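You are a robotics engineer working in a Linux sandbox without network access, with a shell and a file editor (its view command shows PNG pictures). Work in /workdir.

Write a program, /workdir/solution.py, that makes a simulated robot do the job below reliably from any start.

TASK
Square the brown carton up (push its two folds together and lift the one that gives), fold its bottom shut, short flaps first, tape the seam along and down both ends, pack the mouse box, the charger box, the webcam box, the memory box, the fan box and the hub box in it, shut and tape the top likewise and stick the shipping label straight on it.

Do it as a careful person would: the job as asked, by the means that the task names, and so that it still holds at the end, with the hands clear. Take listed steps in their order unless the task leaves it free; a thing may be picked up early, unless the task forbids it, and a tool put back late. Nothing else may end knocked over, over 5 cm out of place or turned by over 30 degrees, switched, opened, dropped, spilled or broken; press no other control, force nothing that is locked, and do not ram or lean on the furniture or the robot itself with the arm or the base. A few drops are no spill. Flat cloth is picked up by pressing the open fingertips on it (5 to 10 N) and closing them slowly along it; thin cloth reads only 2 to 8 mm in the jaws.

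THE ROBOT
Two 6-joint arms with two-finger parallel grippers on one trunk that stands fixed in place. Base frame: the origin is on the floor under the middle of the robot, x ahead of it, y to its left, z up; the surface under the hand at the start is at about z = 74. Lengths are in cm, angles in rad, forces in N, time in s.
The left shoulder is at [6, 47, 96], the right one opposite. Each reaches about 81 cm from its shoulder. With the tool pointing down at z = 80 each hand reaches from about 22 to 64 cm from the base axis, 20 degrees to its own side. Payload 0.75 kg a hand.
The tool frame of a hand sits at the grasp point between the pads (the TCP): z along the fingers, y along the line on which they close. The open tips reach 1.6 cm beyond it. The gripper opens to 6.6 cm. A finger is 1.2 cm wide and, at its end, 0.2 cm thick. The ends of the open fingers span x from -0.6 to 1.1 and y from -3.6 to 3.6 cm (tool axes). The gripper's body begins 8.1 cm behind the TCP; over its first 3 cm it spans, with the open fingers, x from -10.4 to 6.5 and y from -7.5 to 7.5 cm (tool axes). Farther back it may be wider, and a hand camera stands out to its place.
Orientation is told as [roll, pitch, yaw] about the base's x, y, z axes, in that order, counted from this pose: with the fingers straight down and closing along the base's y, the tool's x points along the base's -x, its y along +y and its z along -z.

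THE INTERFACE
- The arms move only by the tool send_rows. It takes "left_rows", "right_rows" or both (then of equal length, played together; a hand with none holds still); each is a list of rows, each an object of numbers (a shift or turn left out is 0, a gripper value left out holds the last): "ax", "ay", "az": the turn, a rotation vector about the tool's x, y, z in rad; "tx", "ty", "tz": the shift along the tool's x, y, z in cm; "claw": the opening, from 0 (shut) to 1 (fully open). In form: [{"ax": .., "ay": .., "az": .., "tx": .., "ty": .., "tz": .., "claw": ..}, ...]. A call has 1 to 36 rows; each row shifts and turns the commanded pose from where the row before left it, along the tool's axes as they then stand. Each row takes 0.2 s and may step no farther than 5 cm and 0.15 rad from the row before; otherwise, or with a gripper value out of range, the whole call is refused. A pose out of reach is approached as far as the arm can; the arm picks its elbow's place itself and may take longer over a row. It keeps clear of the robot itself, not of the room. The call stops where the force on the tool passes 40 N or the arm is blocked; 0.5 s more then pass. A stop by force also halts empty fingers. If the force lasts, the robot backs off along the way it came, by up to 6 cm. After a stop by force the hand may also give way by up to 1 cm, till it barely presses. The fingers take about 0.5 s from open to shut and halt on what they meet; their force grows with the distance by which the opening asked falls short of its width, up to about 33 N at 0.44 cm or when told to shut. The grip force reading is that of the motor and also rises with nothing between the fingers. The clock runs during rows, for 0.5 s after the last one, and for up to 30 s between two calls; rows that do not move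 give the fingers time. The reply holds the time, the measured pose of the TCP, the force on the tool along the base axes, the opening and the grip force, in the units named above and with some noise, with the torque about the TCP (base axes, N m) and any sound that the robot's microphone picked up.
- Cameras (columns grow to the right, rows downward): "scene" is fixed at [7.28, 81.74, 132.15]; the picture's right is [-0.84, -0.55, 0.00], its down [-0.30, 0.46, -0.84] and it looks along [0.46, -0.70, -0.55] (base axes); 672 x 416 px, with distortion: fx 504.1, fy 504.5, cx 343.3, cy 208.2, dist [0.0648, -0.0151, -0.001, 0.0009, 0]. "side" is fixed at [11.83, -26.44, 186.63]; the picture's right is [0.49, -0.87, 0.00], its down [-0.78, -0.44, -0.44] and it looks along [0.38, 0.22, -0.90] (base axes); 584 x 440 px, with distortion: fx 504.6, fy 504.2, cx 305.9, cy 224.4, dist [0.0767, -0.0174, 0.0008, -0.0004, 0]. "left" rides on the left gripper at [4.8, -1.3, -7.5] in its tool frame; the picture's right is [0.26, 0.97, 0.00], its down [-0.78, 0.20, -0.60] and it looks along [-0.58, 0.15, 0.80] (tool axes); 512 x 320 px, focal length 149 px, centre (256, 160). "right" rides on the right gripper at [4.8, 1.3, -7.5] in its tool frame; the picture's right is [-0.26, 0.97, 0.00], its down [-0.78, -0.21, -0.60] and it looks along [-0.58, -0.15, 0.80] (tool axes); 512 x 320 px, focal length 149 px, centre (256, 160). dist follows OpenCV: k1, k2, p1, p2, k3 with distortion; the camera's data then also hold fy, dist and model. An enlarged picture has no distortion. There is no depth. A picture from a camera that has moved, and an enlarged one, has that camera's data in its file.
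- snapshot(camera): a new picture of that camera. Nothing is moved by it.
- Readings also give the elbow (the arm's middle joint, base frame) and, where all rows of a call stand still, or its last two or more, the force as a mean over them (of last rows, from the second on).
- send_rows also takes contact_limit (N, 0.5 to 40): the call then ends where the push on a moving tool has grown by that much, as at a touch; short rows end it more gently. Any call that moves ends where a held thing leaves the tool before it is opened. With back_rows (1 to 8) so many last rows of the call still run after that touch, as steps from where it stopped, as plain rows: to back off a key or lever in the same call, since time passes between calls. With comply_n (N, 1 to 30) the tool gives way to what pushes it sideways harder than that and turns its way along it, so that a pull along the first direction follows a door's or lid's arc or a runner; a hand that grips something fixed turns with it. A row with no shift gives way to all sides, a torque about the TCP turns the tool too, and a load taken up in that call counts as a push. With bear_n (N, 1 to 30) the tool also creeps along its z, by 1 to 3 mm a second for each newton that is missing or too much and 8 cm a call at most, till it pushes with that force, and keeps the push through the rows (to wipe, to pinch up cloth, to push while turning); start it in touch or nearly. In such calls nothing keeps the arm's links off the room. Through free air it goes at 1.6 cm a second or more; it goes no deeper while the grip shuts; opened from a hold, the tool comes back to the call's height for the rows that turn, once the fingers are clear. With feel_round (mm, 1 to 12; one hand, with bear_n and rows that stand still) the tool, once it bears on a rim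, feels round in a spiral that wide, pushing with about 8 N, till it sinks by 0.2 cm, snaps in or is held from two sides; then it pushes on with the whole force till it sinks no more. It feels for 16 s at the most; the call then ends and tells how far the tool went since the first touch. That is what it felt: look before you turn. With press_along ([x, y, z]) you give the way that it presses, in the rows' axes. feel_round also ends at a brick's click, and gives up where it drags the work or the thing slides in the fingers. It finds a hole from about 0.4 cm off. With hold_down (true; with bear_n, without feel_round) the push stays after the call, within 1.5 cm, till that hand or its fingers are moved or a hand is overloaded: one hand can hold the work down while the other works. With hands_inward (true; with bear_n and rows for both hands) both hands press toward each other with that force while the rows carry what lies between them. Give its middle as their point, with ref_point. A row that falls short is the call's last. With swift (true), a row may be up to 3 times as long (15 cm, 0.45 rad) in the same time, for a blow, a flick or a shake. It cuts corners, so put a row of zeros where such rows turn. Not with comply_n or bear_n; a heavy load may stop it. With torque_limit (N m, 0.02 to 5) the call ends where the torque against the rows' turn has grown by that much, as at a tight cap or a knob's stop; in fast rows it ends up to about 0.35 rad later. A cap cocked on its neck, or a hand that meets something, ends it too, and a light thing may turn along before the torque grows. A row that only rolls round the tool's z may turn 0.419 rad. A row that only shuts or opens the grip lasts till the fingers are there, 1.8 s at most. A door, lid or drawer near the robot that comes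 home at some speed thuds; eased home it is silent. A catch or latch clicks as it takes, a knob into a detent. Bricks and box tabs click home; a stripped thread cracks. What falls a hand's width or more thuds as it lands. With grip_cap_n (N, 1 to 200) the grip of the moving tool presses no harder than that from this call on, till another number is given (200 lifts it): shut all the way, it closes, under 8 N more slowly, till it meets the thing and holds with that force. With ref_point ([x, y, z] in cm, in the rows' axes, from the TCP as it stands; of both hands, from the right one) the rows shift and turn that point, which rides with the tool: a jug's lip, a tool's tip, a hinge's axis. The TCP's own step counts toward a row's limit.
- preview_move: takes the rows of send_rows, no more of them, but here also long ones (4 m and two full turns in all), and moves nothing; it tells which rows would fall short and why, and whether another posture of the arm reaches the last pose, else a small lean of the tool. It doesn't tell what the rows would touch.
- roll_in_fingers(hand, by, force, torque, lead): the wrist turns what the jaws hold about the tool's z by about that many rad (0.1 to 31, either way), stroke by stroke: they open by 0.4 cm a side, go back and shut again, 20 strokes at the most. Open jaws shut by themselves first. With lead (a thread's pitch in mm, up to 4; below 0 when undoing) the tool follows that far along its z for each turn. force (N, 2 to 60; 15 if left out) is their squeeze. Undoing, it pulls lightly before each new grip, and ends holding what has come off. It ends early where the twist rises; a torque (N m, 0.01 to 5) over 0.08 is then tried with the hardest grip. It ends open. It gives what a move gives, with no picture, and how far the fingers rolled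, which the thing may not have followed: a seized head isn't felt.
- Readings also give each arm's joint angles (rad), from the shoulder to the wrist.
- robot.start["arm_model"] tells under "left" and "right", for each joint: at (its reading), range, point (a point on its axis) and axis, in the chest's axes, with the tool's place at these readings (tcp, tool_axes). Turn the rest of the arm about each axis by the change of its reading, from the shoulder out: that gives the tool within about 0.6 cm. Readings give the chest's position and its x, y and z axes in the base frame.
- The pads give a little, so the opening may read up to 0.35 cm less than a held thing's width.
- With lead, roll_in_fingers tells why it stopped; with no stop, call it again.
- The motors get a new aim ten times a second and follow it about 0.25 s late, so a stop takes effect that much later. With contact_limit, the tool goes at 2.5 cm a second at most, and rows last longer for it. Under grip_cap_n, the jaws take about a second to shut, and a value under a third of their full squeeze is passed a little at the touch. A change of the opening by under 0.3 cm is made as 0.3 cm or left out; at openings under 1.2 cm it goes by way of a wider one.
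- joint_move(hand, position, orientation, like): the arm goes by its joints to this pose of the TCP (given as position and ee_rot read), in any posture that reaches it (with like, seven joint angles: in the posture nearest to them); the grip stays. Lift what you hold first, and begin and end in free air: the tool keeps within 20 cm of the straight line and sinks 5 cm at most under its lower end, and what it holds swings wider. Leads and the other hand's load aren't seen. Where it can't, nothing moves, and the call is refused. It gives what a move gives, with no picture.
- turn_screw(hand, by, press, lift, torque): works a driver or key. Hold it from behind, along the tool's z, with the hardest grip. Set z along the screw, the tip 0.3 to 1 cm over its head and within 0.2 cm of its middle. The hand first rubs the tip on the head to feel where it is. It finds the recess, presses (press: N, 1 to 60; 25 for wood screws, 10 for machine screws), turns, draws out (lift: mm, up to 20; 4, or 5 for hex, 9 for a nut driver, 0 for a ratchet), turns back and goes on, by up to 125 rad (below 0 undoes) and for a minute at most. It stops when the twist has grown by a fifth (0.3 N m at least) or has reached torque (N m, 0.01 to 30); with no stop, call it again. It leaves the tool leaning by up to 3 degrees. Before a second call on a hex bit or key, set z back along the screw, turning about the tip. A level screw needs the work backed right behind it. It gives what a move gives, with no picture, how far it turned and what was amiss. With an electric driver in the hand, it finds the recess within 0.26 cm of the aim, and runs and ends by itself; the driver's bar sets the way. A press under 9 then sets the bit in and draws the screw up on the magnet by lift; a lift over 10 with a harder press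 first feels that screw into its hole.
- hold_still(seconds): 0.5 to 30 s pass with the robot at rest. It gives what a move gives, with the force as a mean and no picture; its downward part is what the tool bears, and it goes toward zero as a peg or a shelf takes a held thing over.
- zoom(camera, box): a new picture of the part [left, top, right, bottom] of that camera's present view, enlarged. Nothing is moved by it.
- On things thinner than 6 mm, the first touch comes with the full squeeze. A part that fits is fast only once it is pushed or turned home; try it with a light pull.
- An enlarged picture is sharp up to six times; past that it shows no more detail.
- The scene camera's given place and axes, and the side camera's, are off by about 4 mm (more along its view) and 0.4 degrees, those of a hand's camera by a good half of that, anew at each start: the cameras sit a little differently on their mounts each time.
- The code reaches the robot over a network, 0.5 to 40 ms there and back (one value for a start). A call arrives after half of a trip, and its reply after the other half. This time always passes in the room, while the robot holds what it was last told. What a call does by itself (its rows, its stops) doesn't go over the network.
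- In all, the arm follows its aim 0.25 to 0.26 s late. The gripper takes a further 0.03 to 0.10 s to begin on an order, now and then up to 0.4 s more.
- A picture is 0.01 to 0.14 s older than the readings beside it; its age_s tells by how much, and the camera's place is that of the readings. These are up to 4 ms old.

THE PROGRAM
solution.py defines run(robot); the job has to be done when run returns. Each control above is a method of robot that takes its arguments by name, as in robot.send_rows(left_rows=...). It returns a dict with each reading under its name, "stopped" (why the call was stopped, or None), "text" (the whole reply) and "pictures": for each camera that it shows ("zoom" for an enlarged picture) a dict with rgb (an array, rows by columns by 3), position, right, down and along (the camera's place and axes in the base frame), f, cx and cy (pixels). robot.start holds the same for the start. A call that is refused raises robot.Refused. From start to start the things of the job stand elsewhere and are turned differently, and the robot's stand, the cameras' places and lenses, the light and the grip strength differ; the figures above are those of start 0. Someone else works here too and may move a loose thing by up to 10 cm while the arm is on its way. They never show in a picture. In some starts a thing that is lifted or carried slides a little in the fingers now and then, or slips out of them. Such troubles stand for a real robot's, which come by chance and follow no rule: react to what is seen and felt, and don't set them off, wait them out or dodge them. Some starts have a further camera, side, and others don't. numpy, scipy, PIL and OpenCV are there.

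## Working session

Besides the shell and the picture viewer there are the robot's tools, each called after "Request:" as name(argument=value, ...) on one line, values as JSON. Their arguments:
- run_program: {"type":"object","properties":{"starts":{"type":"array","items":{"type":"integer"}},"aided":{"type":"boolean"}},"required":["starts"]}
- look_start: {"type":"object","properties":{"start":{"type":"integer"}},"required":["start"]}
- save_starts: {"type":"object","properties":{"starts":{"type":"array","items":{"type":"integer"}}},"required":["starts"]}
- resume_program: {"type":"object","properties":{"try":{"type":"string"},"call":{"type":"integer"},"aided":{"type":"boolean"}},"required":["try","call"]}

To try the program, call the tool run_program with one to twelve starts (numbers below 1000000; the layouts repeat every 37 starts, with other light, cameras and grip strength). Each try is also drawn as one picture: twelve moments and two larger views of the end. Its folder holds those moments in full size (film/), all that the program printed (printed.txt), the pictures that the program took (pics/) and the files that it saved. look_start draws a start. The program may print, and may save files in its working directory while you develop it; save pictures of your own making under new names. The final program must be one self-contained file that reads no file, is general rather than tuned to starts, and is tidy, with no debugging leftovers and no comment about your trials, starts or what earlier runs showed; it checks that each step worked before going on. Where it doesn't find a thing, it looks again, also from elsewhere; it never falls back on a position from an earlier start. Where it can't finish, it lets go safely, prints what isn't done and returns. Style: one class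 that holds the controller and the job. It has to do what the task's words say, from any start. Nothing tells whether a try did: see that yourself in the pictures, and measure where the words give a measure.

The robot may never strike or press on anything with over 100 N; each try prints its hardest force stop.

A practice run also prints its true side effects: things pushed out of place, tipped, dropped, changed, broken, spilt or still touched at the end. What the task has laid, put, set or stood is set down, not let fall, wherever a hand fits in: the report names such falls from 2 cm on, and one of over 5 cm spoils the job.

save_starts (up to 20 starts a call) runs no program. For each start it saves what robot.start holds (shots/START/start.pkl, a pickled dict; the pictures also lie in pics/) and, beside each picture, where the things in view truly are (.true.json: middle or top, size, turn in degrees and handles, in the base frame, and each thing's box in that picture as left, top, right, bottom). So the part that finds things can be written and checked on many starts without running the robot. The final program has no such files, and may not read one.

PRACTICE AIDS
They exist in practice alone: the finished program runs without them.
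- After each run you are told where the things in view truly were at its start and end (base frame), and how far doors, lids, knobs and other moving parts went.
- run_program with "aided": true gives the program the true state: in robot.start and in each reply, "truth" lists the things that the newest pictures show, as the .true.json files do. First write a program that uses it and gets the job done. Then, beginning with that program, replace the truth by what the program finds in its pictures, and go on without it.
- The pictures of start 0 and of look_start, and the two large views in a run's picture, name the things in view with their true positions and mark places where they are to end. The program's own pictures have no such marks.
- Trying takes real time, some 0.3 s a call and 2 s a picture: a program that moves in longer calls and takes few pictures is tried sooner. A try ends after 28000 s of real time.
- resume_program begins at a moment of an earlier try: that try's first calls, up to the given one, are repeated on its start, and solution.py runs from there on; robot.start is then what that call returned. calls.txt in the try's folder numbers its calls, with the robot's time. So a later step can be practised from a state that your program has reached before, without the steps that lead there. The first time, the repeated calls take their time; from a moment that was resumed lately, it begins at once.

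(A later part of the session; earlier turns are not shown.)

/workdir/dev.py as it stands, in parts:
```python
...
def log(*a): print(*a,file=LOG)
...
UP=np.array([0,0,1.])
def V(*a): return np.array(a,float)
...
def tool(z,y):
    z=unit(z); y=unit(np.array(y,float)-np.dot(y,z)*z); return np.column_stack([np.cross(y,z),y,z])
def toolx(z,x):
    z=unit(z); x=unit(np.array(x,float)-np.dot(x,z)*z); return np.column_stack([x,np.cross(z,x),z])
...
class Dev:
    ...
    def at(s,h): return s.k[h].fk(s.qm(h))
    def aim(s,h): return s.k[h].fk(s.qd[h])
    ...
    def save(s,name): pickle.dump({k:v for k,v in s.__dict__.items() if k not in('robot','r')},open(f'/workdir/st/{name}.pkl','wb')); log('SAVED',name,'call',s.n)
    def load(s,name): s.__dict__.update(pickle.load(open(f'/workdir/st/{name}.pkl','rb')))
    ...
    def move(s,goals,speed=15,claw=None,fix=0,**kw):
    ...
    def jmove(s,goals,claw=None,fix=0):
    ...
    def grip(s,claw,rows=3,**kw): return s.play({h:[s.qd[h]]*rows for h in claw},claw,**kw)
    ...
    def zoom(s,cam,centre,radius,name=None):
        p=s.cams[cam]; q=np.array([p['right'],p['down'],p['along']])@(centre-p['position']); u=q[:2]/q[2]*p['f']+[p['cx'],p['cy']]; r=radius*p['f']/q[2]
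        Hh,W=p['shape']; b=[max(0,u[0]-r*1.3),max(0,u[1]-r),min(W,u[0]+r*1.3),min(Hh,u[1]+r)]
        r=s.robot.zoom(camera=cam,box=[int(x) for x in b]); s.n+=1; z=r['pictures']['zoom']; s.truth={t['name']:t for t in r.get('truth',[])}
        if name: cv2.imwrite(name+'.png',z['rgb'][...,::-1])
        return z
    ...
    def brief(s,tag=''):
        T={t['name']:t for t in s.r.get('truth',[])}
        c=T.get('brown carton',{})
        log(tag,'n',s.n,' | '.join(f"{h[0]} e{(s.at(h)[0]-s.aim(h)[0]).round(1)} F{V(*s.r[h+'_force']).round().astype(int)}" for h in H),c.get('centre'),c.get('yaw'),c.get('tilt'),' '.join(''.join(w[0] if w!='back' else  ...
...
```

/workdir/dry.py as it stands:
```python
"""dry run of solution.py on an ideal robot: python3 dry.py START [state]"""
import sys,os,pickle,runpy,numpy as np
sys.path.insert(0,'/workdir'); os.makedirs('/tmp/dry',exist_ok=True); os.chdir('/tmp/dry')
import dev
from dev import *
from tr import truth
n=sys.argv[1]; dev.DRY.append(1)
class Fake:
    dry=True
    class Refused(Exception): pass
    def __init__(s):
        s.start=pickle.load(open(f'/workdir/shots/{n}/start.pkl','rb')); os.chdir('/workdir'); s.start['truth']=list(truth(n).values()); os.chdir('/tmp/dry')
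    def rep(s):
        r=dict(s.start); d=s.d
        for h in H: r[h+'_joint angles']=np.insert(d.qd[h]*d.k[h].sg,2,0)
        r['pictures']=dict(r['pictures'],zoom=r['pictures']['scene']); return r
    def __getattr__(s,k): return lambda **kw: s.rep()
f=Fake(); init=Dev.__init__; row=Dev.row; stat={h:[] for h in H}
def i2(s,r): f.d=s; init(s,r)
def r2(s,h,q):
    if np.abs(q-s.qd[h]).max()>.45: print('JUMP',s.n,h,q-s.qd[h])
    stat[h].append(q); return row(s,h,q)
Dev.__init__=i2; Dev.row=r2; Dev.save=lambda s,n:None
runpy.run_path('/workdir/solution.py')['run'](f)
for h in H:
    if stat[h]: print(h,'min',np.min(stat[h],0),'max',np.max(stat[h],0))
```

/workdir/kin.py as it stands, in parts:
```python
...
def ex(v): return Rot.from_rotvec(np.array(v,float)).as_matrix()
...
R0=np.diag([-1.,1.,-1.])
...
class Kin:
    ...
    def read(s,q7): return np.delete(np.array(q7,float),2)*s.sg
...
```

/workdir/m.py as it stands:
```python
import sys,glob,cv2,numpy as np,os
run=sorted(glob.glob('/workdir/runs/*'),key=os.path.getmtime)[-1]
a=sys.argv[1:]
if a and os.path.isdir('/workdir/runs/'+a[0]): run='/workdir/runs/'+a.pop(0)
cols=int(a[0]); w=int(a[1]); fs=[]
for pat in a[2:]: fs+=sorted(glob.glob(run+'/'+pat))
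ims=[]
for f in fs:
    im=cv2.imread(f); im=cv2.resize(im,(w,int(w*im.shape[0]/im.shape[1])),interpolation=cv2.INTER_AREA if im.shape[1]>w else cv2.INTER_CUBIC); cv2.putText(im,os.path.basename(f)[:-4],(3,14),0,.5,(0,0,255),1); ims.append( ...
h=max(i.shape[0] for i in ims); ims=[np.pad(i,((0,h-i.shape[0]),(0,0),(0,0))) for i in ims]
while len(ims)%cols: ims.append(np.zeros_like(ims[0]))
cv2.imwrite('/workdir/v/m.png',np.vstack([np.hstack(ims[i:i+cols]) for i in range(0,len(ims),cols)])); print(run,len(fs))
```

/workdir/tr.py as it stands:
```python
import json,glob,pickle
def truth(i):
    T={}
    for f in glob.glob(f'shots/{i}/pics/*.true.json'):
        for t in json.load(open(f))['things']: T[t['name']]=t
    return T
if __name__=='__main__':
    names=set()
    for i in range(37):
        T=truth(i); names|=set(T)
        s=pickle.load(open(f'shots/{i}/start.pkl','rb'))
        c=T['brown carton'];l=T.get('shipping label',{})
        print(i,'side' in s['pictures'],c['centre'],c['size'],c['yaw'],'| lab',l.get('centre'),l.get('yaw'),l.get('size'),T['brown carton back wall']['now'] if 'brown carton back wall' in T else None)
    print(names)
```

View /workdir/v/m.png

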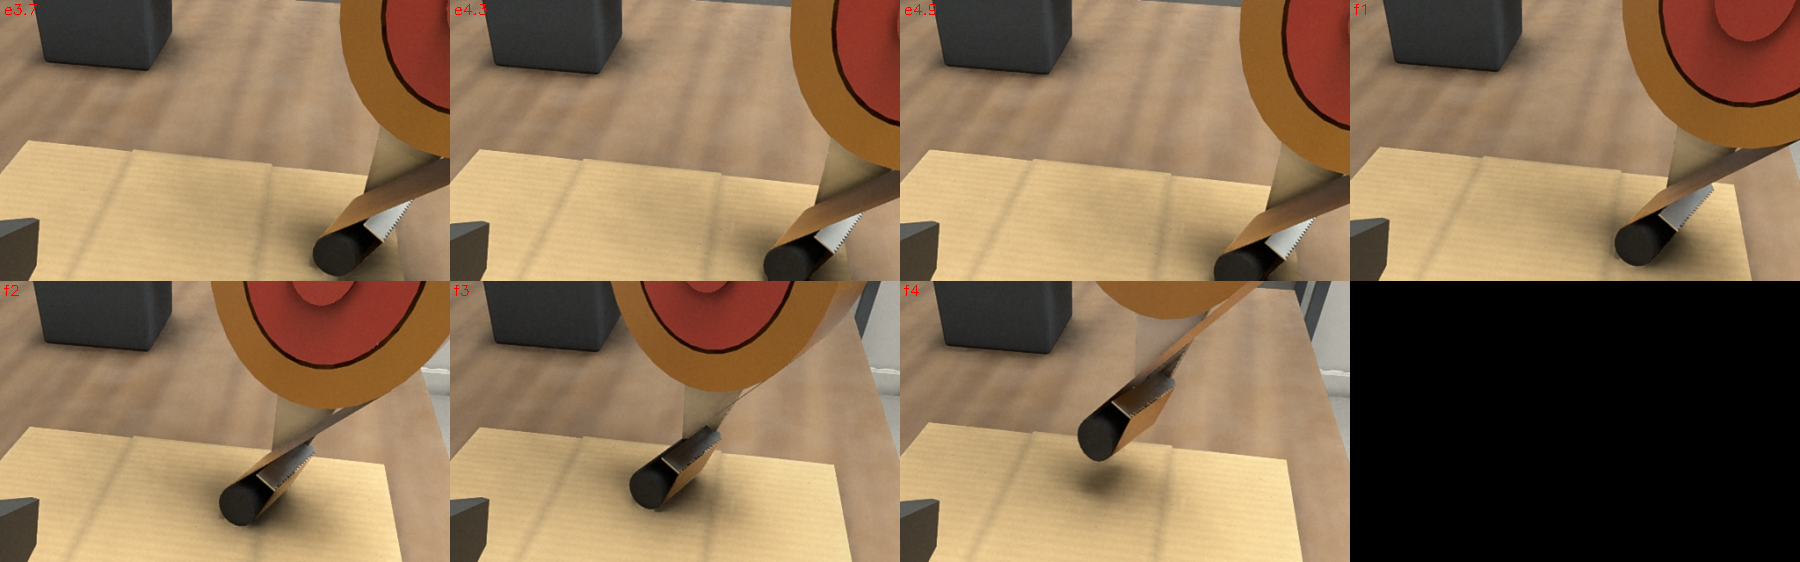

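```bash
cd /workdir
cat > solution.py <<'E'
import sys; sys.path.insert(0,'/workdir')
from dev import *
def run(robot):
    d=Dev(robot); d.load('f'); log(d.aim(L),d.aim(Rt))
    yaw=np.radians(-95); u=V(np.cos(yaw),np.sin(yaw),0); v=np.cross(UP,u); c=V(45.3,.9,82)+.55*u
    sg={L:-1,Rt:1}
    def pic(tag): d.zoom('scene',d.c,19,tag); d.brief(tag)
    def squeeze(c,u,roll,e,gap):
        v=np.cross(UP,u); A=ex(u*roll); o={}
        for h in H:
            R=A@toolx(-sg[h]*u*np.cos(e)-UP*np.sin(e),-UP); o[h]=(c+sg[h]*u*(11+gap)-R@V(0,0,1.6),R)
        return o
    def path(P): return {h:[p[h] for p in P] for h in H}
    p,R=d.aim(L); d.c=c
    d.move({L:[(p+2*UP,R),(p+2*UP-6*v,R)],Rt:[(d.aim(Rt)[0]+4*u,d.aim(Rt)[1])]*2})
    d.jmove({L:(c-19*u-10*v+8*UP,R0)},claw={L:.8})
    d.jmove(squeeze(c,u,0,.6,4),claw={L:.8,Rt:.8},fix=.2); pic('a')
    d.move(squeeze(c,u,0,.6,-.7),4); pic('b')
    yaw2=np.radians(-105); u2=V(np.cos(yaw2),np.sin(yaw2),0); c2=V(41,-12,87.2)
    d.move(path([squeeze(c+5*UP,u,0,.6,-.7),squeeze(c+10*UP,u,-.5,.3,-.7),squeeze(c2+4*UP,u2,-np.pi/2,0,-.7)]),10); d.c=c2+3*UP; pic('c')
    d.move(squeeze(c2,u2,-np.pi/2,0,-.7),4); pic('d')
    d.move(squeeze(c2,u2,-np.pi/2,0,5),6); pic('e'); d.c2=c2; d.u=u2; d.save('s0'); log(d.r['truth'])
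E
python dry.py 4 2>&1 | tail -5
```

```text
left min [-1.41  0.28  1.25 -1.78  0.66 -2.46] max [-0.32  1.02  1.98  1.7   1.42  2.21]
right min [-0.05  0.4   1.77  1.2   0.77 -2.32] max [ 0.48  0.63  2.42  1.98  1.55 -1.32]
```

Request:
resume_program(try="runs/017_start4", call=103, aided=true)

```text
start 4: the program ran to its end; ended at 293 s after 16 calls; force stops 0; side effects: none; picture: runs/026_start4/film.png
truly, at the start (base frame, cm): brown carton middle [44.5, 1.3, 74.2], turned -91.0 degrees; mouse box middle [33.2, 18.3, 75.9], turned -71.0 degrees; brown carton inside top [40.0, 1.3, 82.3], turned -91.0 degrees; charger box middle [42.4, 34.0, 75.7], turned -69.0 degrees; webcam box middle [63.4, 16.1, 76.3], turned -46.0 degrees; memory box middle [45.3, 21.3, 75.0], turned 156.0 degrees; fan box middle [65.4, -11.1, 75.2], turned 79.0 degrees; hub box middle [55.2, 27.7, 75.2], turned -3.0 degrees; shipping label middle [64.2, -56.7, 81.5], turned -97.0 degrees; brown carton back bottom flap middle [35.2, -14.6, 75.1], turned to 0.0 degrees (shut 90.0, open 0.0); brown carton back wall middle [44.3, -14.7, 75.1], turned to 178.0 degrees (shut 90.0, open 0.0); brown carton front bottom flap middle [35.3, 1.4, 74.2], turned to 0.0 degrees (shut 90.0, open 0.0); brown carton left bottom flap middle [35.8, 4.4, 74.8], turned to 0.0 degrees (shut 90.0, open 0.0); brown carton left wall middle [44.5, 4.3, 74.8], turned to 2.0 degrees (shut 90.0, open 0.0); brown carton back top flap middle [53.4, -14.8, 75.1], turned to 0.0 degrees (shut 90.0, open 0.0); brown carton left top flap middle [53.3, 4.2, 74.8], turned to 0.0 degrees (shut 90.0, open 0.0)
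truly, at the end (base frame, cm): brown carton middle [55.7, -5.9, 74.2], turned -131.0 degrees; mouse box middle [32.8, 18.7, 75.9], turned -70.0 degrees; charger box middle [42.4, 34.0, 75.7], turned -69.0 degrees; webcam box middle [63.4, 16.2, 76.3], turned -47.0 degrees; memory box middle [46.4, 22.7, 75.0], turned 154.0 degrees; fan box middle [69.0, -16.5, 75.2], turned 97.0 degrees; hub box middle [55.2, 27.7, 75.2], turned -3.0 degrees; shipping label middle [64.2, -56.7, 81.5], turned -97.0 degrees; brown carton left bottom flap middle [53.7, 5.2, 81.4], turned to 1.5 degrees (shut 90.0, open 0.0); brown carton back bottom flap middle [43.6, -5.9, 88.5], turned to 0.9 degrees (shut 90.0, open 0.0); brown carton front bottom flap middle [48.7, 0.0, 74.2], turned to 0.1 degrees (shut 90.0, open 0.0); brown carton right wall middle [45.8, -17.4, 81.3], turned to 60.8 degrees (shut 90.0, open 0.0); brown carton left wall middle [60.4, -0.4, 81.4], turned to 60.8 degrees (shut 90.0, open 0.0); brown carton back wall middle [50.6, -11.8, 88.5], turned to 119.2 degrees (shut 90.0, open 0.0); brown carton right top flap middle [52.5, -23.0, 81.3], turned to 0.6 degrees (shut 90.0, open 0.0); brown carton right bottom flap middle [39.2, -11.7, 81.2], turned to -0.0 degrees (shut 90.0, open 0.0)
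truly, parts that move: brown carton back bottom flap turns from 90 (shut) to 0 (open) degrees: 0 at the start, -1.4 to 0.9 on the way, 0.9 at the end; brown carton back wall turns from 90 (shut) to 0 (open) degrees: 178 at the start, 45 to 178 on the way, 119.2 at the end; brown carton front bottom flap turns from 90 (shut) to 0 (open) degrees: 0 at the start, 0 to 0.1 on the way, 0.1 at the end; brown carton left bottom flap turns from 90 (shut) to 0 (open) degrees: 0 at the start, -0.5 to 6.5 on the way, 1.5 at the end; brown carton left wall turns from 90 (shut) to 0 (open) degrees: 2 at the start, 2 to 86.3 on the way, 60.8 at the end; brown carton back top flap turns from 90 (shut) to 0 (open) degrees: 0 at the start, 0 to 0 on the way, 0 at the end; brown carton left top flap turns from 90 (shut) to 0 (open) degrees: 0 at the start, 0 to 0 on the way, 0 at the end; brown carton right wall turns from 90 (shut) to 0 (open) degrees: 56.7 at the start, 56.7 to 135 on the way, 60.8 at the end
```

```bash
cd /workdir; ./lg | cut -c1-1500; python m.py 3 600 '[a-e].png'
```

```text
(array([32.32,  4.26, 75.03]), array([[-0.6 ,  0.34,  0.72],
       [ 0.22,  0.94, -0.26],
       [-0.77,  0.  , -0.64]])) (array([ 42.89, -21.38,  83.78]), array([[-0.07, -0.99,  0.07],
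       [-0.7 ,  0.1 ,  0.71],
       [-0.71,  0.  , -0.7 ]]))
a n 111 l e[ 0.  -0.   0.2] F[-2  0 -3] | r e[ 0.  -0.2  0.1] F[ 4  2 -4] [54.0, -0.2, 74.2] -136.0 0 kbf=-1 ktf=0 kw=110 fbf=0 lbf=1 rtf=-0 rw=70
b n 113 l e[0.6 0.4 0.6] F[-7  6  3] | r e[ 0.4 -0.4  0.5] F[-6 -5  3] [55.4, 1.5, 74.2] -136.0 0 kbf=-1 kw=103 fbf=0 lbf=6 rbf=-0 rtf=1 rw=77
c n 115 l e[1.1 0.  0.6] F[-7  5  3] | r e[-0.3  0.1  0.2] F[ 4  1 -6] [55.5, -5.7, 74.2] -130.0 0 kbf=-0 kw=114 fbf=0 lbf=2 rbf=-0 rtf=1 rw=66
d n 117 l e[ 1.2 -0.1  0.8] F[-8  6  4] | r e[ 0.2 -0.   0.6] F[-3 -1  3] [55.7, -5.9, 74.2] -131.0 0 kbf=1 kw=118 fbf=0 lbf=2 lw=62 rbf=-0 rtf=1 rw=62
e n 119 l e[ 0.9 -0.2 -0.2] F[ 8 -4 -4] | r e[-0.1  0.2  0.4] F[ 3  0 -4] [55.7, -5.9, 74.2] -131.0 0 kbf=1 kw=119 fbf=0 lbf=2 lw=61 rbf=-0 rtf=1 rw=61
SAVED s0 call 119
[{'name': 'brown carton', 'centre': [55.7, -5.9, 74.2], 'size': [22.0, 10.1, 0.4], 'yaw': -131.0, 'tilt': 0, 'foot_top_z': [74.0, 74.3]}, {'name': 'mouse box', 'centre': [32.8, 18.7, 75.9], 'size': [5.6, 9.6, 3.8], 'yaw': -70.0, 'tilt': 0, 'foot_top_z': [74.0, 77.8]}, {'name': 'charger box', 'centre': [42.4, 34.0, 75.7], 'size': [4.8, 9.0, 3.4], 'yaw': -69.0, 'tilt': 0, 'foot_top_z': [74.0, 77.4]}, {'name': 'webcam box', 'centre': [63.4, 16.2, 76.3], 'size': [5.0, 7.0, 4.6], 'yaw': -47.0, 'tilt': 0, 'foot_top_z': [74.0, 78.6]}, {'name': 'memory box', 'centre': [46.4, 22.7, 75.0], 'size': [4.2, 8.0, 2.0], 'yaw': 154.0, 'tilt': 0, 'foot_top_z': [74.0, 76.0]}, {'name': 'fan box', 'centre': [69.0, -16.5, 75.2], 'size': [5.4, 5.6, 2.4], 'yaw': 97.0, 'tilt': 0, 'foot_top_z': [74.0, 76.4]}, {'name': 'hub box', 'centre': [55.2, 27.7, 75.2], 'size': [3.6, 7.4, 2.4], 'yaw': -3.0, 'tilt': 0, 'foot_top_z': [74.0, 76.4]}, {'name': 'shipping label', 'centre': [64.2, -56.7, 81.5], 'size':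 [7.6, 11.4, 0.0], 'yaw': -97.0, 'tilt': 0, 'foot_top_z': [81.4, 81.6]}, {'name': 'brown carton left bottom flap', 'centre': [53.7, 5.2, 81.4], 'handles': [[50.4, 6.3, 83.6]], 'moves': 'turns', 'axis': [-0.32, -0.37, 0.87], 'pivot': [56.8, 2.6, 81.4], 'now': 1.5, 'shut_open': [90.0, 0.0]}, {'name': 'brown carton back bottom flap', 'centre': [43.6, -5.9, 88.5], 'handles': [[38.9, -6.5, 88.4]], 'moves': 'turns', 'axis': [-0.65, -0.76, 0.0], 'pivot': [46.7, -8.5, 88.5], 'now': 0.9, 'shut_open': [90.0, 0.0]}, {
/workdir/runs/026_start4 5
```

View /workdir/v/m.png

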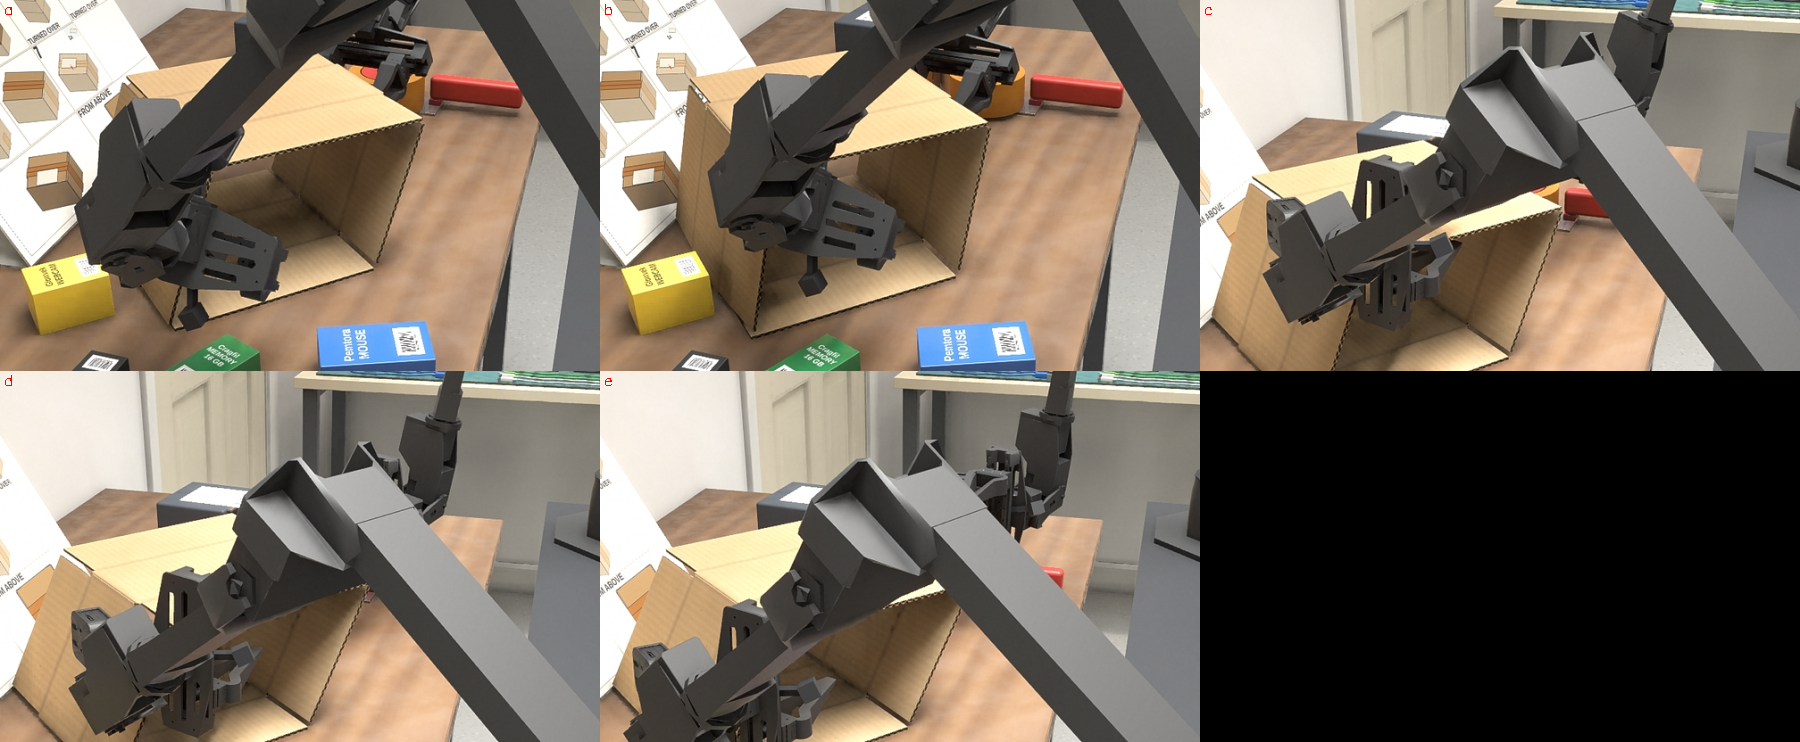

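```bash
cd /workdir; python - <<'E'
s=open('solution.py').read()
s=s.replace("""    d.jmove({L:(c-19*u-10*v+8*UP,R0)},claw={L:.8})
    d.jmove(squeeze(c,u,0,.6,4),claw={L:.8,Rt:.8},fix=.2); pic('a')
""","""    d.move({h:(d.aim(h)[0]+16*UP,d.aim(h)[1]) for h in H}); d.brief('up')
    d.move({L:(c-24*u-10*v+18*UP,d.aim(L)[1])})
    d.jmove(squeeze(c+15*UP,u,0,.6,9),claw={L:.8,Rt:.8}); d.brief('over')
    d.move(squeeze(c,u,0,.6,3),fix=.2); pic('a')
""").replace("; log(d.r['truth'])","")
open('solution.py','w').write(s)
E
python dry.py 4 2>&1 | tail -5
```

```text
left min [-1.41 -0.29  1.25 -1.78  0.42 -2.46] max [-0.21  1.02  2.33  1.7   1.42  2.19]
right min [-0.05  0.08  1.77  0.88  0.77 -2.31] max [ 0.48  0.63  2.42  1.98  1.55 -1.32]
```

Request:
resume_program(try="runs/017_start4", call=103, aided=true)

```text
start 4: the program ran to its end; ended at 296 s after 17 calls; force stops 0; side effects: none; picture: runs/027_start4/film.png
truly, at the start (base frame, cm): brown carton middle [44.5, 1.3, 74.2], turned -91.0 degrees; mouse box middle [33.2, 18.3, 75.9], turned -71.0 degrees; brown carton inside top [40.0, 1.3, 82.3], turned -91.0 degrees; charger box middle [42.4, 34.0, 75.7], turned -69.0 degrees; webcam box middle [63.4, 16.1, 76.3], turned -46.0 degrees; memory box middle [45.3, 21.3, 75.0], turned 156.0 degrees; fan box middle [65.4, -11.1, 75.2], turned 79.0 degrees; hub box middle [55.2, 27.7, 75.2], turned -3.0 degrees; shipping label middle [64.2, -56.7, 81.5], turned -97.0 degrees; brown carton back bottom flap middle [35.2, -14.6, 75.1], turned to 0.0 degrees (shut 90.0, open 0.0); brown carton back wall middle [44.3, -14.7, 75.1], turned to 178.0 degrees (shut 90.0, open 0.0); brown carton front bottom flap middle [35.3, 1.4,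 74.2], turned to 0.0 degrees (shut 90.0, open 0.0); brown carton left bottom flap middle [35.8, 4.4, 74.8], turned to 0.0 degrees (shut 90.0, open 0.0); brown carton left wall middle [44.5, 4.3, 74.8], turned to 2.0 degrees (shut 90.0, open 0.0); brown carton back top flap middle [53.4, -14.8, 75.1], turned to 0.0 degrees (shut 90.0, open 0.0); brown carton left top flap middle [53.3, 4.2, 74.8], turned to 0.0 degrees (shut 90.0, open 0.0)
truly, at the end (base frame, cm): brown carton middle [41.3, -2.9, 74.2], turned -99.0 degrees; mouse box middle [32.8, 18.7, 75.9], turned -70.0 degrees; brown carton inside top [36.9, -2.3, 82.4], turned -99.0 degrees; charger box middle [42.4, 34.0, 75.7], turned -69.0 degrees; webcam box middle [63.4, 16.2, 76.3], turned -47.0 degrees; memory box middle [45.3, 21.3, 75.0], turned 156.0 degrees; fan box middle [65.4, -11.1, 75.2], turned 79.0 degrees; hub box middle [55.2, 27.7, 75.2], turned -3.0 degrees; shipping label middle [64.2, -56.7, 81.5], turned -97.0 degrees; brown carton left wall middle [42.1, 2.4, 80.1], turned to 44.3 degrees (shut 90.0, open 0.0); brown carton left top flap middle [50.7, 1.1, 80.1], turned to 0.7 degrees (shut 90.0, open 0.0); brown carton left bottom flap middle [33.4, 3.7, 80.0], turned to 1.2 degrees (shut 90.0, open 0.0); brown carton right wall middle [38.8, -19.6, 79.8], turned to 44.3 degrees (shut 90.0, open 0.0); brown carton right top flap middle [47.4, -20.9, 79.8], turned to -0.1 degrees (shut 90.0, open 0.0); brown carton front top flap middle [50.3, -4.3, 74.2], turned to 0.1 degrees (shut 90.0, open 0.0); brown carton back wall middle [39.6, -14.2, 85.7], turned to 135.7 degrees (shut 90.0, open 0.0)
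truly, parts that move: brown carton back bottom flap turns from 90 (shut) to 0 (open) degrees: 0 at the start, -1.2 to 0 on the way, -1.2 at the end; brown carton back wall turns from 90 (shut) to 0 (open) degrees: 178 at the start, 94 to 178 on the way, 135.7 at the end; brown carton front bottom flap turns from 90 (shut) to 0 (open) degrees: 0 at the start, 0 to 0 on the way, -0 at the end; brown carton left bottom flap turns from 90 (shut) to 0 (open) degrees: 0 at the start, 0 to 1.3 on the way, 1.2 at the end; brown carton left wall turns from 90 (shut) to 0 (open) degrees: 2 at the start, 2 to 86 on the way, 44.3 at the end; brown carton back top flap turns from 90 (shut) to 0 (open) degrees: 0 at the start, 0 to 0 on the way, 0 at the end; brown carton left top flap turns from 90 (shut) to 0 (open) degrees: 0 at the start, 0 to 0.7 on the way, 0.7 at the end; brown carton right wall turns from 90 (shut) to 0 (open) degrees: 86 at the start, 22.6 to 86 on the way, 44.3 at the end
```

```bash
cd /workdir; ./lg | tail -n +6| cut -c1-300; python m.py 3 500 '[a-e].png'
```

```text
up n 105 l e[ 1.8 -0.3 -0.3] F[ 1  2 -4] | r e[-0.1 -0.2 -0.2] F[ 0  2 -4] [45.3, 0.9, 74.2] -95.0 0 kbf=-1 kw=94 fbf=-0 lbf=1 lw=86 rbf=-0 rtf=-0 rw=86
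over n 107 l e[ 1.8 -0.3  0. ] F[-6  1  0] | r e[-0.2 -0.3 -0.3] F[0 0 2] [45.3, 0.9, 74.2] -95.0 0 ktf=0 kw=94 lbf=1 ltf=1 lw=86 rbf=-0 rtf=-0 rw=86
a n 112 l e[-0.   0.  -0.1] F[ 3 -1 -3] | r e[ 0.1  0.1 -0. ] F[-2 -1 -2] [45.3, 0.9, 74.2] -95.0 0 kw=94 fbf=-0 lbf=1 ltf=1 lw=86 rbf=-0 rtf=-0 rw=86
b n 114 l e[0.7 0.3 0.7] F[-6  4  2] | r e[ 0.4 -0.3  0.4] F[-5 -5  2] [44.6, 1.0, 77.3] -99.0 17 ktf=0 kw=119 lbf=1 ltf=1 lw=61 rbf=-0 rtf=-0 rw=61
c n 116 l e[1.4 0.1 1. ] F[-6  6  3] | r e[-0.3  0.2 -0. ] F[ 4  1 -6] [41.0, -5.8, 77.9] -98.0 20 ktf=0 kw=138 lbf=1 ltf=1 lw=42 rbf=-0 rtf=-0 rw=42
d n 118 l e[ 1.5 -0.2  1.3] F[-6  5  4] | r e[0.2 0.  0.3] F[-3 -2  3] [41.6, -2.2, 77.7] -97.0 19 kw=157 ftf=0 ltf=1 lw=23 rbf=-0 rtf=-0 rw=23
e n 120 l e[ 1.  -0.3 -0. ] F[ 8 -4 -5] | r e[-0.1  0.4  0.1] F[ 4  0 -6] [41.3, -2.9, 74.2] -99.0 0 kw=136 ftf=0 lbf=1 ltf=1 lw=44 rtf=-0 rw=44
SAVED s0 call 120
/workdir/runs/027_start4 5
```

View /workdir/v/m.png

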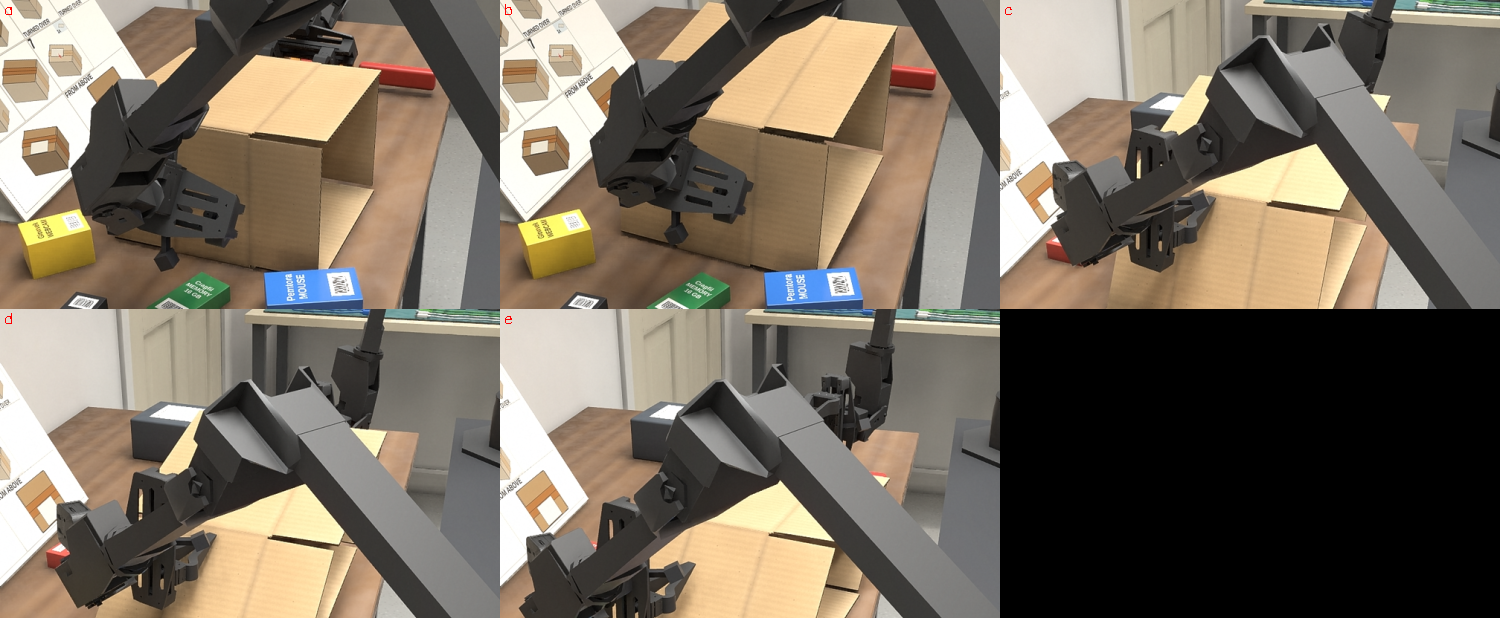

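```bash
cd /workdir
cat > solution.py <<'E'
import sys; sys.path.insert(0,'/workdir')
from dev import *
def run(robot):
    d=Dev(robot); d.load('f')
    for h in H: d.bias[h]*=0
    yaw=np.radians(-95); u=V(np.cos(yaw),np.sin(yaw),0); v=np.cross(UP,u); c=V(45.3,.9,82.1)+.55*u
    def pic(tag): d.zoom('scene',d.c,19,tag); d.brief(tag)
    def hold(c,u,roll,back=0):
        v=np.cross(UP,u); A=ex(u*roll); b=.5
        z=v*np.cos(b)-u*np.sin(b); R=tool(z,UP*S)
        return c+A@(8*UP-11.8*v-back*z+.5*u),A@R
    S=-1
    p,R=d.aim(L); d.c=c
    d.move({L:[(p+2*UP,R),(p+2*UP-6*v,R)],Rt:[(d.aim(Rt)[0]+4*u,d.aim(Rt)[1])]*2})
    d.move({h:(d.aim(h)[0]+16*UP,d.aim(h)[1]) for h in H}); d.brief('up')
    d.move({L:(c-34*u-15*v+12*UP,d.aim(L)[1])})
    d.jmove({Rt:hold(c+12*UP,u,0,6)},claw={Rt:.7}); log(d.qd[Rt])
    d.move({Rt:hold(c,u,0,6)}); d.move({Rt:hold(c,u,0)},8,fix=.2); pic('a')
    d.grip({Rt:0},5); pic('b')
    yaw2=np.radians(-105); u2=V(np.cos(yaw2),np.sin(yaw2),0); c2=V(41,-12,87.2)
    d.move({Rt:hold(c+5*UP,u,0)},8); pic('c')
    d.move({Rt:[hold(c+10*UP,u,-.5),hold(c2+4*UP,u2,-np.pi/2)]},10); d.c=c2+3*UP; pic('d')
    d.move({Rt:hold(c2,u2,-np.pi/2)},4); pic('e'); d.c2=c2; d.u=u2; d.save('s0')
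    d.grip({Rt:.7},4)
    d.move({Rt:hold(c2,u2,-np.pi/2,8)},6); pic('f');  d.save('s1'); log([(t['name'][13:],t['centre'],t.get('pivot')) for t in d.r['truth'] if 'carton' in t['name']])
E
python dry.py 4 2>&1 | tail -5
```

```text
    ~~~~~~~~~~~~~~~~~~~~~~~~~~~~~~~~~~~~~~~~~~~~~^^^
  File "/workdir/solution.py", line 25, in run
    d.move({Rt:hold(c2,u2,-np.pi/2,8)},6); pic('f');  d.save('s1'); log([(t['name'][13:],t['centre'],t.get('pivot')) for t in d.r['truth'] if 'carton' in t['name']])
                                                                                         ~^^^^^^^^^^
KeyError: 'centre'
```

```bash
cd /workdir; sed -i "s/t\['centre'\],t.get('pivot')/t.get('centre'),t.get('pivot')/" solution.py; python dry.py 4 2>&1 | tail -5
```

```text
JUMP 105 left [ 0.18 -0.04  0.02 -0.36 -0.13  0.48]
left min [-1.41 -0.51  1.89  0.98  0.1  -2.46] max [-0.45  0.72  2.73  1.7   0.82 -1.05]
right min [ 0.21  0.08  1.25 -2.12  0.59 -2.19] max [1.47 0.71 2.07 1.22 1.33 1.11]
```

Request:
resume_program(try="runs/017_start4", call=103, aided=true)

```text
start 4: the program ran to its end; ended at 299 s after 18 calls; force stops 0; side effects: none; picture: runs/028_start4/film.png
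truly, at the start (base frame, cm): brown carton middle [44.5, 1.3, 74.2], turned -91.0 degrees; mouse box middle [33.2, 18.3, 75.9], turned -71.0 degrees; brown carton inside top [40.0, 1.3, 82.3], turned -91.0 degrees; charger box middle [42.4, 34.0, 75.7], turned -69.0 degrees; webcam box middle [63.4, 16.1, 76.3], turned -46.0 degrees; memory box middle [45.3, 21.3, 75.0], turned 156.0 degrees; fan box middle [65.4, -11.1, 75.2], turned 79.0 degrees; hub box middle [55.2, 27.7, 75.2], turned -3.0 degrees; shipping label middle [64.2, -56.7, 81.5], turned -97.0 degrees; brown carton back bottom flap middle [35.2, -14.6, 75.1], turned to 0.0 degrees (shut 90.0, open 0.0); brown carton back wall middle [44.3, -14.7, 75.1], turned to 178.0 degrees (shut 90.0, open 0.0); brown carton front bottom flap middle [35.3, 1.4, 74.2], turned to 0.0 degrees (shut 90.0, open 0.0); brown carton left bottom flap middle [35.8, 4.4, 74.8], turned to 0.0 degrees (shut 90.0, open 0.0); brown carton left wall middle [44.5, 4.3, 74.8], turned to 2.0 degrees (shut 90.0, open 0.0); brown carton back top flap middle [53.4, -14.8, 75.1], turned to 0.0 degrees (shut 90.0, open 0.0); brown carton left top flap middle [53.3, 4.2, 74.8], turned to 0.0 degrees (shut 90.0, open 0.0)
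truly, at the end (base frame, cm): brown carton middle [34.3, -4.3, 87.1], turned -108.0 degrees; mouse box middle [32.8, 18.7, 75.9], turned -70.0 degrees; brown carton inside top [42.0, -6.9, 91.6], turned -108.0 degrees; charger box middle [42.4, 34.0, 75.7], turned -69.0 degrees; webcam box middle [63.4, 16.2, 76.3], turned -47.0 degrees; memory box middle [45.3, 21.3, 75.0], turned 156.0 degrees; fan box middle [65.4, -11.1, 75.2], turned 79.0 degrees; hub box middle [55.2, 27.7, 75.2], turned -3.0 degrees; shipping label middle [64.2, -56.7, 81.5], turned -97.0 degrees; brown carton back bottom flap middle [49.3, -11.0, 96.3], turned to -1.3 degrees (shut 90.0, open 0.0); brown carton right bottom flap middle [38.2, -18.3, 95.9], turned to 0.1 degrees (shut 90.0, open 0.0); brown carton back wall middle [49.2, -11.0, 87.1], turned to 96.1 degrees (shut 90.0, open 0.0); brown carton right wall middle [38.3, -18.3, 87.1], turned to 83.9 degrees (shut 90.0, open 0.0); brown carton front bottom flap middle [34.3, -4.3, 96.3], turned to 0.3 degrees (shut 90.0, open 0.0); brown carton left bottom flap middle [45.2, 2.9, 95.9], turned to 1.0 degrees (shut 90.0, open 0.0); brown carton left wall middle [45.2, 3.0, 87.1], turned to 83.9 degrees (shut 90.0, open 0.0)
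truly, parts that move: brown carton back bottom flap turns from 90 (shut) to 0 (open) degrees: 0 at the start, -2.2 to 2.4 on the way, -1.3 at the end; brown carton back wall turns from 90 (shut) to 0 (open) degrees: 178 at the start, 92.9 to 178 on the way, 96.1 at the end; brown carton front bottom flap turns from 90 (shut) to 0 (open) degrees: 0 at the start, 0 to 0.3 on the way, 0.3 at the end; brown carton left bottom flap turns from 90 (shut) to 0 (open) degrees: 0 at the start, 0 to 1.3 on the way, 1 at the end; brown carton left wall turns from 90 (shut) to 0 (open) degrees: 2 at the start, 2 to 87.1 on the way, 83.9 at the end; brown carton back top flap turns from 90 (shut) to 0 (open) degrees: 0 at the start, 0 to 0.6 on the way, 0.6 at the end; brown carton left top flap turns from 90 (shut) to 0 (open) degrees: 0 at the start, 0 to 0 on the way, 0 at the end; brown carton right wall turns from 90 (shut) to 0 (open) degrees: 86 at the start, 83.9 to 87.1 on the way, 83.9 at the end
```

```bash
cd /workdir; ./lg | cut -c1-900; python m.py 3 500 '[a-f].png'
```

```text
up n 105 l e[ 1.8 -0.2 -0.5] F[ 1  2 -4] | r e[-0.  -0.  -0.3] F[ 0  2 -4] [45.3, 0.9, 74.2] -95.0 0 kbf=-1 kw=94 fbf=-0 lbf=1 lw=86 rbf=-0 rtf=-0 rw=86
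[ 1.47  0.34  1.98 -1.93  1.2   0.81]
a n 110 l e[ 1.5 -0.2 -0.1] F[ 2 -2  1] | r e[-0.   0.   0.1] F[-2 -5  2] [45.3, 0.9, 74.2] -95.0 0 kbf=-1 ktf=0 kw=94 fbf=-0 lbf=1 lw=86 rbf=-0 rw=86
b n 112 l e[ 1.4 -0.1 -0.1] F[ 2 -1  0] | r e[0.1 0.4 1.1] F[-1 -2  8] [45.3, 0.9, 74.2] -95.0 0 kbf=2 ktf=0 kw=93 fbf=0 lbf=1 lw=87 rbf=-0 rw=87
c n 114 l e[ 1.4 -0.1 -0.1] F[ 2 -1  0] | r e[ 0.  -0.2 -1. ] F[ 1  6 -5] [43.9, 0.8, 76.3] -95.0 5 kbf=1 kw=95 fbf=0 lbf=1 lw=85 rbf=-0 rw=85
d n 116 l e[ 1.4 -0.1 -0.1] F[ 2 -1  1] | r e[-0.1 -0.1 -0.3] F[-6 -4 -3] [34.2, -5.7, 94.1] -106.0 90 kbf=-2 kw=95 fbf=0 lbf=1 lw=85 rbf=-0 rw=85
e n 118 l e[ 1.4 -0.1 -0.1] F[ 2 -1  0] | r e[-0.1 -0.3 -0.5] F[2 0 2] [34.4, -5.6, 90.1] -107.0 90 kbf=-2 kw=95 fbf=0 lbf=1 lw=85 rbf=-0 rw=85
SAVED s0 call 118
f n 121 l e[ 1.4 -0.1 -0.1] F[ 3 -1  0] | r e[-0.  -0.1 -0.6] F[ 0  1 -4] [34.3, -4.3, 87.1] -108.0 90 kbf=-1 kw=96 fbf=0 lbf=1 lw=84 rbf=0 rw=84
SAVED s1 call 121
[('', [34.3, -4.3, 87.1], None), ('inside', None, None), ('back bottom flap', [49.3, -11.0, 96.3], [49.2, -11.0, 92.2]), ('right bottom flap', [38.2, -18.3, 95.9], [38.2, -18.3, 91.8]), ('back wall', [49.2, -11.0, 87.1], [45.6, -21.4, 87.1]), ('right wall', [38.3, -18.3, 87.1], [31.0, -14.9, 87.1]), ('front bottom flap', [34.3, -4.3, 96.3], [34.3, -4.3, 92.2]), ('left bottom flap', [45.2, 2.9, 95.9], [45.2, 3.0, 91.8]), ('left wall', [45.2, 3.0, 87.1], [52.5, -0.5, 87.1])]
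/workdir/runs/028_start4 6
```

View /workdir/v/m.png

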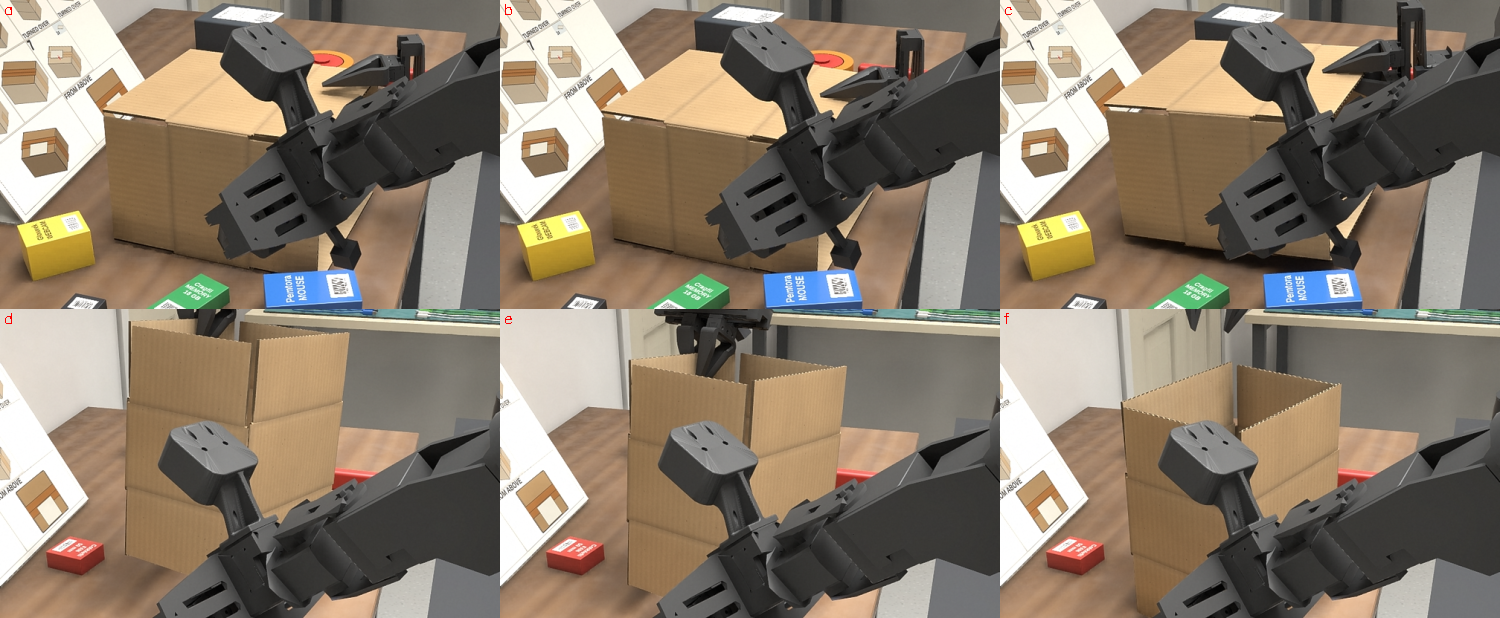

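```bash
cd /workdir; cat >> dev.py <<'E'
def carton_true(truth):
    """front wall centre, long axis, tube axis (signs as the truth gives them)"""
    T={t['name'][13:]:t for t in truth if 'carton' in t['name']}
    w=[V(*t['axis']) for n,t in T.items() if n.endswith('wall')]; u=[V(*t['axis']) for n,t in sorted(T.items()) if n.endswith('flap') and n[0] in 'fb']
    return V(*T['']['centre']) if '' in T else V(0,0,0),u[0] if u else V(0,0,0),w[0] if w else V(0,0,0)
E
python - <<'E'
s=open('solution.py').read()
s=s.replace("d.brief(tag)\n","d.brief(tag); c_,u_,w_=carton_true(d.r['truth']); p_,R_=d.at(Rt); log('    in tool',R_.T@(c_-p_),R_.T@u_,R_.T@w_,'tcp',p_,d.r['right_width'])\n",1)
s=s.replace("d.move({Rt:[hold(c+10*UP,u,-.5),hold(c2+4*UP,u2,-np.pi/2)]},10)","d.move({Rt:hold(c+10*UP,u,-.5)},10); pic('c2'); d.move({Rt:hold(c2+4*UP,u2,-np.pi/2)},10)")
s=s[:s.index("    d.move({Rt:hold(c2,u2,-np.pi/2)},4)")]
open('solution.py','w').write(s)
E
```

```text
(no output)
```

Request:
resume_program(try="runs/017_start4", call=103, aided=true)

```text
start 4: the program ran to its end; ended at 294 s after 15 calls; force stops 0; side effects: parcel back bottom is still touched; picture: runs/029_start4/film.png
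truly, at the start (base frame, cm): brown carton middle [44.5, 1.3, 74.2], turned -91.0 degrees; mouse box middle [33.2, 18.3, 75.9], turned -71.0 degrees; brown carton inside top [40.0, 1.3, 82.3], turned -91.0 degrees; charger box middle [42.4, 34.0, 75.7], turned -69.0 degrees; webcam box middle [63.4, 16.1, 76.3], turned -46.0 degrees; memory box middle [45.3, 21.3, 75.0], turned 156.0 degrees; fan box middle [65.4, -11.1, 75.2], turned 79.0 degrees; hub box middle [55.2, 27.7, 75.2], turned -3.0 degrees; shipping label middle [64.2, -56.7, 81.5], turned -97.0 degrees; brown carton back bottom flap middle [35.2, -14.6, 75.1], turned to 0.0 degrees (shut 90.0, open 0.0); brown carton back wall middle [44.3, -14.7, 75.1], turned to 178.0 degrees (shut 90.0, open 0.0); brown carton front bottom flap middle [35.3, 1.4, 74.2], turned to 0.0 degrees (shut 90.0, open 0.0); brown carton left bottom flap middle [35.8, 4.4, 74.8], turned to 0.0 degrees (shut 90.0, open 0.0); brown carton left wall middle [44.5, 4.3, 74.8], turned to 2.0 degrees (shut 90.0, open 0.0); brown carton back top flap middle [53.4, -14.8, 75.1], turned to 0.0 degrees (shut 90.0, open 0.0); brown carton left top flap middle [53.3, 4.2, 74.8], turned to 0.0 degrees (shut 90.0, open 0.0)
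truly, at the end (base frame, cm): brown carton middle [34.2, -5.7, 94.2], turned -106.0 degrees; mouse box middle [32.8, 18.7, 75.9], turned -70.0 degrees; brown carton inside top [41.9, -8.5, 98.6], turned -106.0 degrees; charger box middle [42.4, 34.0, 75.7], turned -69.0 degrees; webcam box middle [63.4, 16.2, 76.3], turned -47.0 degrees; memory box middle [45.3, 21.3, 75.0], turned 156.0 degrees; fan box middle [65.4, -11.1, 75.2], turned 79.0 degrees; hub box middle [55.2, 27.7, 75.2], turned -3.0 degrees; shipping label middle [64.2, -56.7, 81.5], turned -97.0 degrees; brown carton back bottom flap middle [49.3, -12.8, 102.9], turned to -2.1 degrees (shut 90.0, open 0.0); brown carton back wall middle [49.5, -11.5, 93.9], turned to 95.4 degrees (shut 90.0, open 0.0); brown carton right bottom flap middle [38.5, -20.4, 101.1], turned to -0.0 degrees (shut 90.0, open 0.0); brown carton right wall middle [38.8, -19.2, 92.4], turned to 84.6 degrees (shut 90.0, open 0.0); brown carton left bottom flap middle [44.6, 0.7, 104.3], turned to 1.3 degrees (shut 90.0, open 0.0); brown carton front bottom flap middle [33.9, -6.9, 103.2], turned to 0.3 degrees (shut 90.0, open 0.0); brown carton left wall middle [44.9, 2.0, 95.6], turned to 84.6 degrees (shut 90.0, open 0.0)
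truly, parts that move: brown carton back bottom flap turns from 90 (shut) to 0 (open) degrees: 0 at the start, -2.1 to 3.5 on the way, -2.1 at the end; brown carton back wall turns from 90 (shut) to 0 (open) degrees: 178 at the start, 92.5 to 178 on the way, 95.4 at the end; brown carton front bottom flap turns from 90 (shut) to 0 (open) degrees: 0 at the start, 0 to 0.3 on the way, 0.3 at the end; brown carton left bottom flap turns from 90 (shut) to 0 (open) degrees: 0 at the start, 0 to 1.3 on the way, 1.3 at the end; brown carton left wall turns from 90 (shut) to 0 (open) degrees: 2 at the start, 2 to 87.5 on the way, 84.6 at the end; brown carton back top flap turns from 90 (shut) to 0 (open) degrees: 0 at the start, 0 to 0 on the way, 0 at the end; brown carton left top flap turns from 90 (shut) to 0 (open) degrees: 0 at the start, 0 to 0 on the way, 0 at the end; brown carton right wall turns from 90 (shut) to 0 (open) degrees: 86 at the start, 84.6 to 87.5 on the way, 84.6 at the end
```

```bash
cd /workdir; ./lg | grep tool
```

```text
    in tool [ 4.74 16.09 10.78] [ 0.88 -0.   -0.48] [-0.48 -0.01 -0.88] tcp [33.43  0.92 90.22] 4.59
    in tool [ 5.06 17.15 10.08] [ 0.88 -0.   -0.49] [-0.49 -0.03 -0.88] tcp [33.52  1.39 91.  ] 0.3
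    in tool [ 3.81 17.83  9.8 ] [ 0.88 -0.01 -0.48] [-0.48 -0.08 -0.87] tcp [33.45  0.78 94.07] 0.23
    in tool [ 1.59 17.25  9.8 ] [ 0.9   0.03 -0.44] [-0.42 -0.09 -0.9 ] tcp [ 38.62   0.47 103.97] 0.23
    in tool [-0.53 16.18  9.97] [ 0.94  0.02 -0.35] [-0.35 -0.01 -0.94] tcp [ 48.54 -14.72 102.72] 0.23
```

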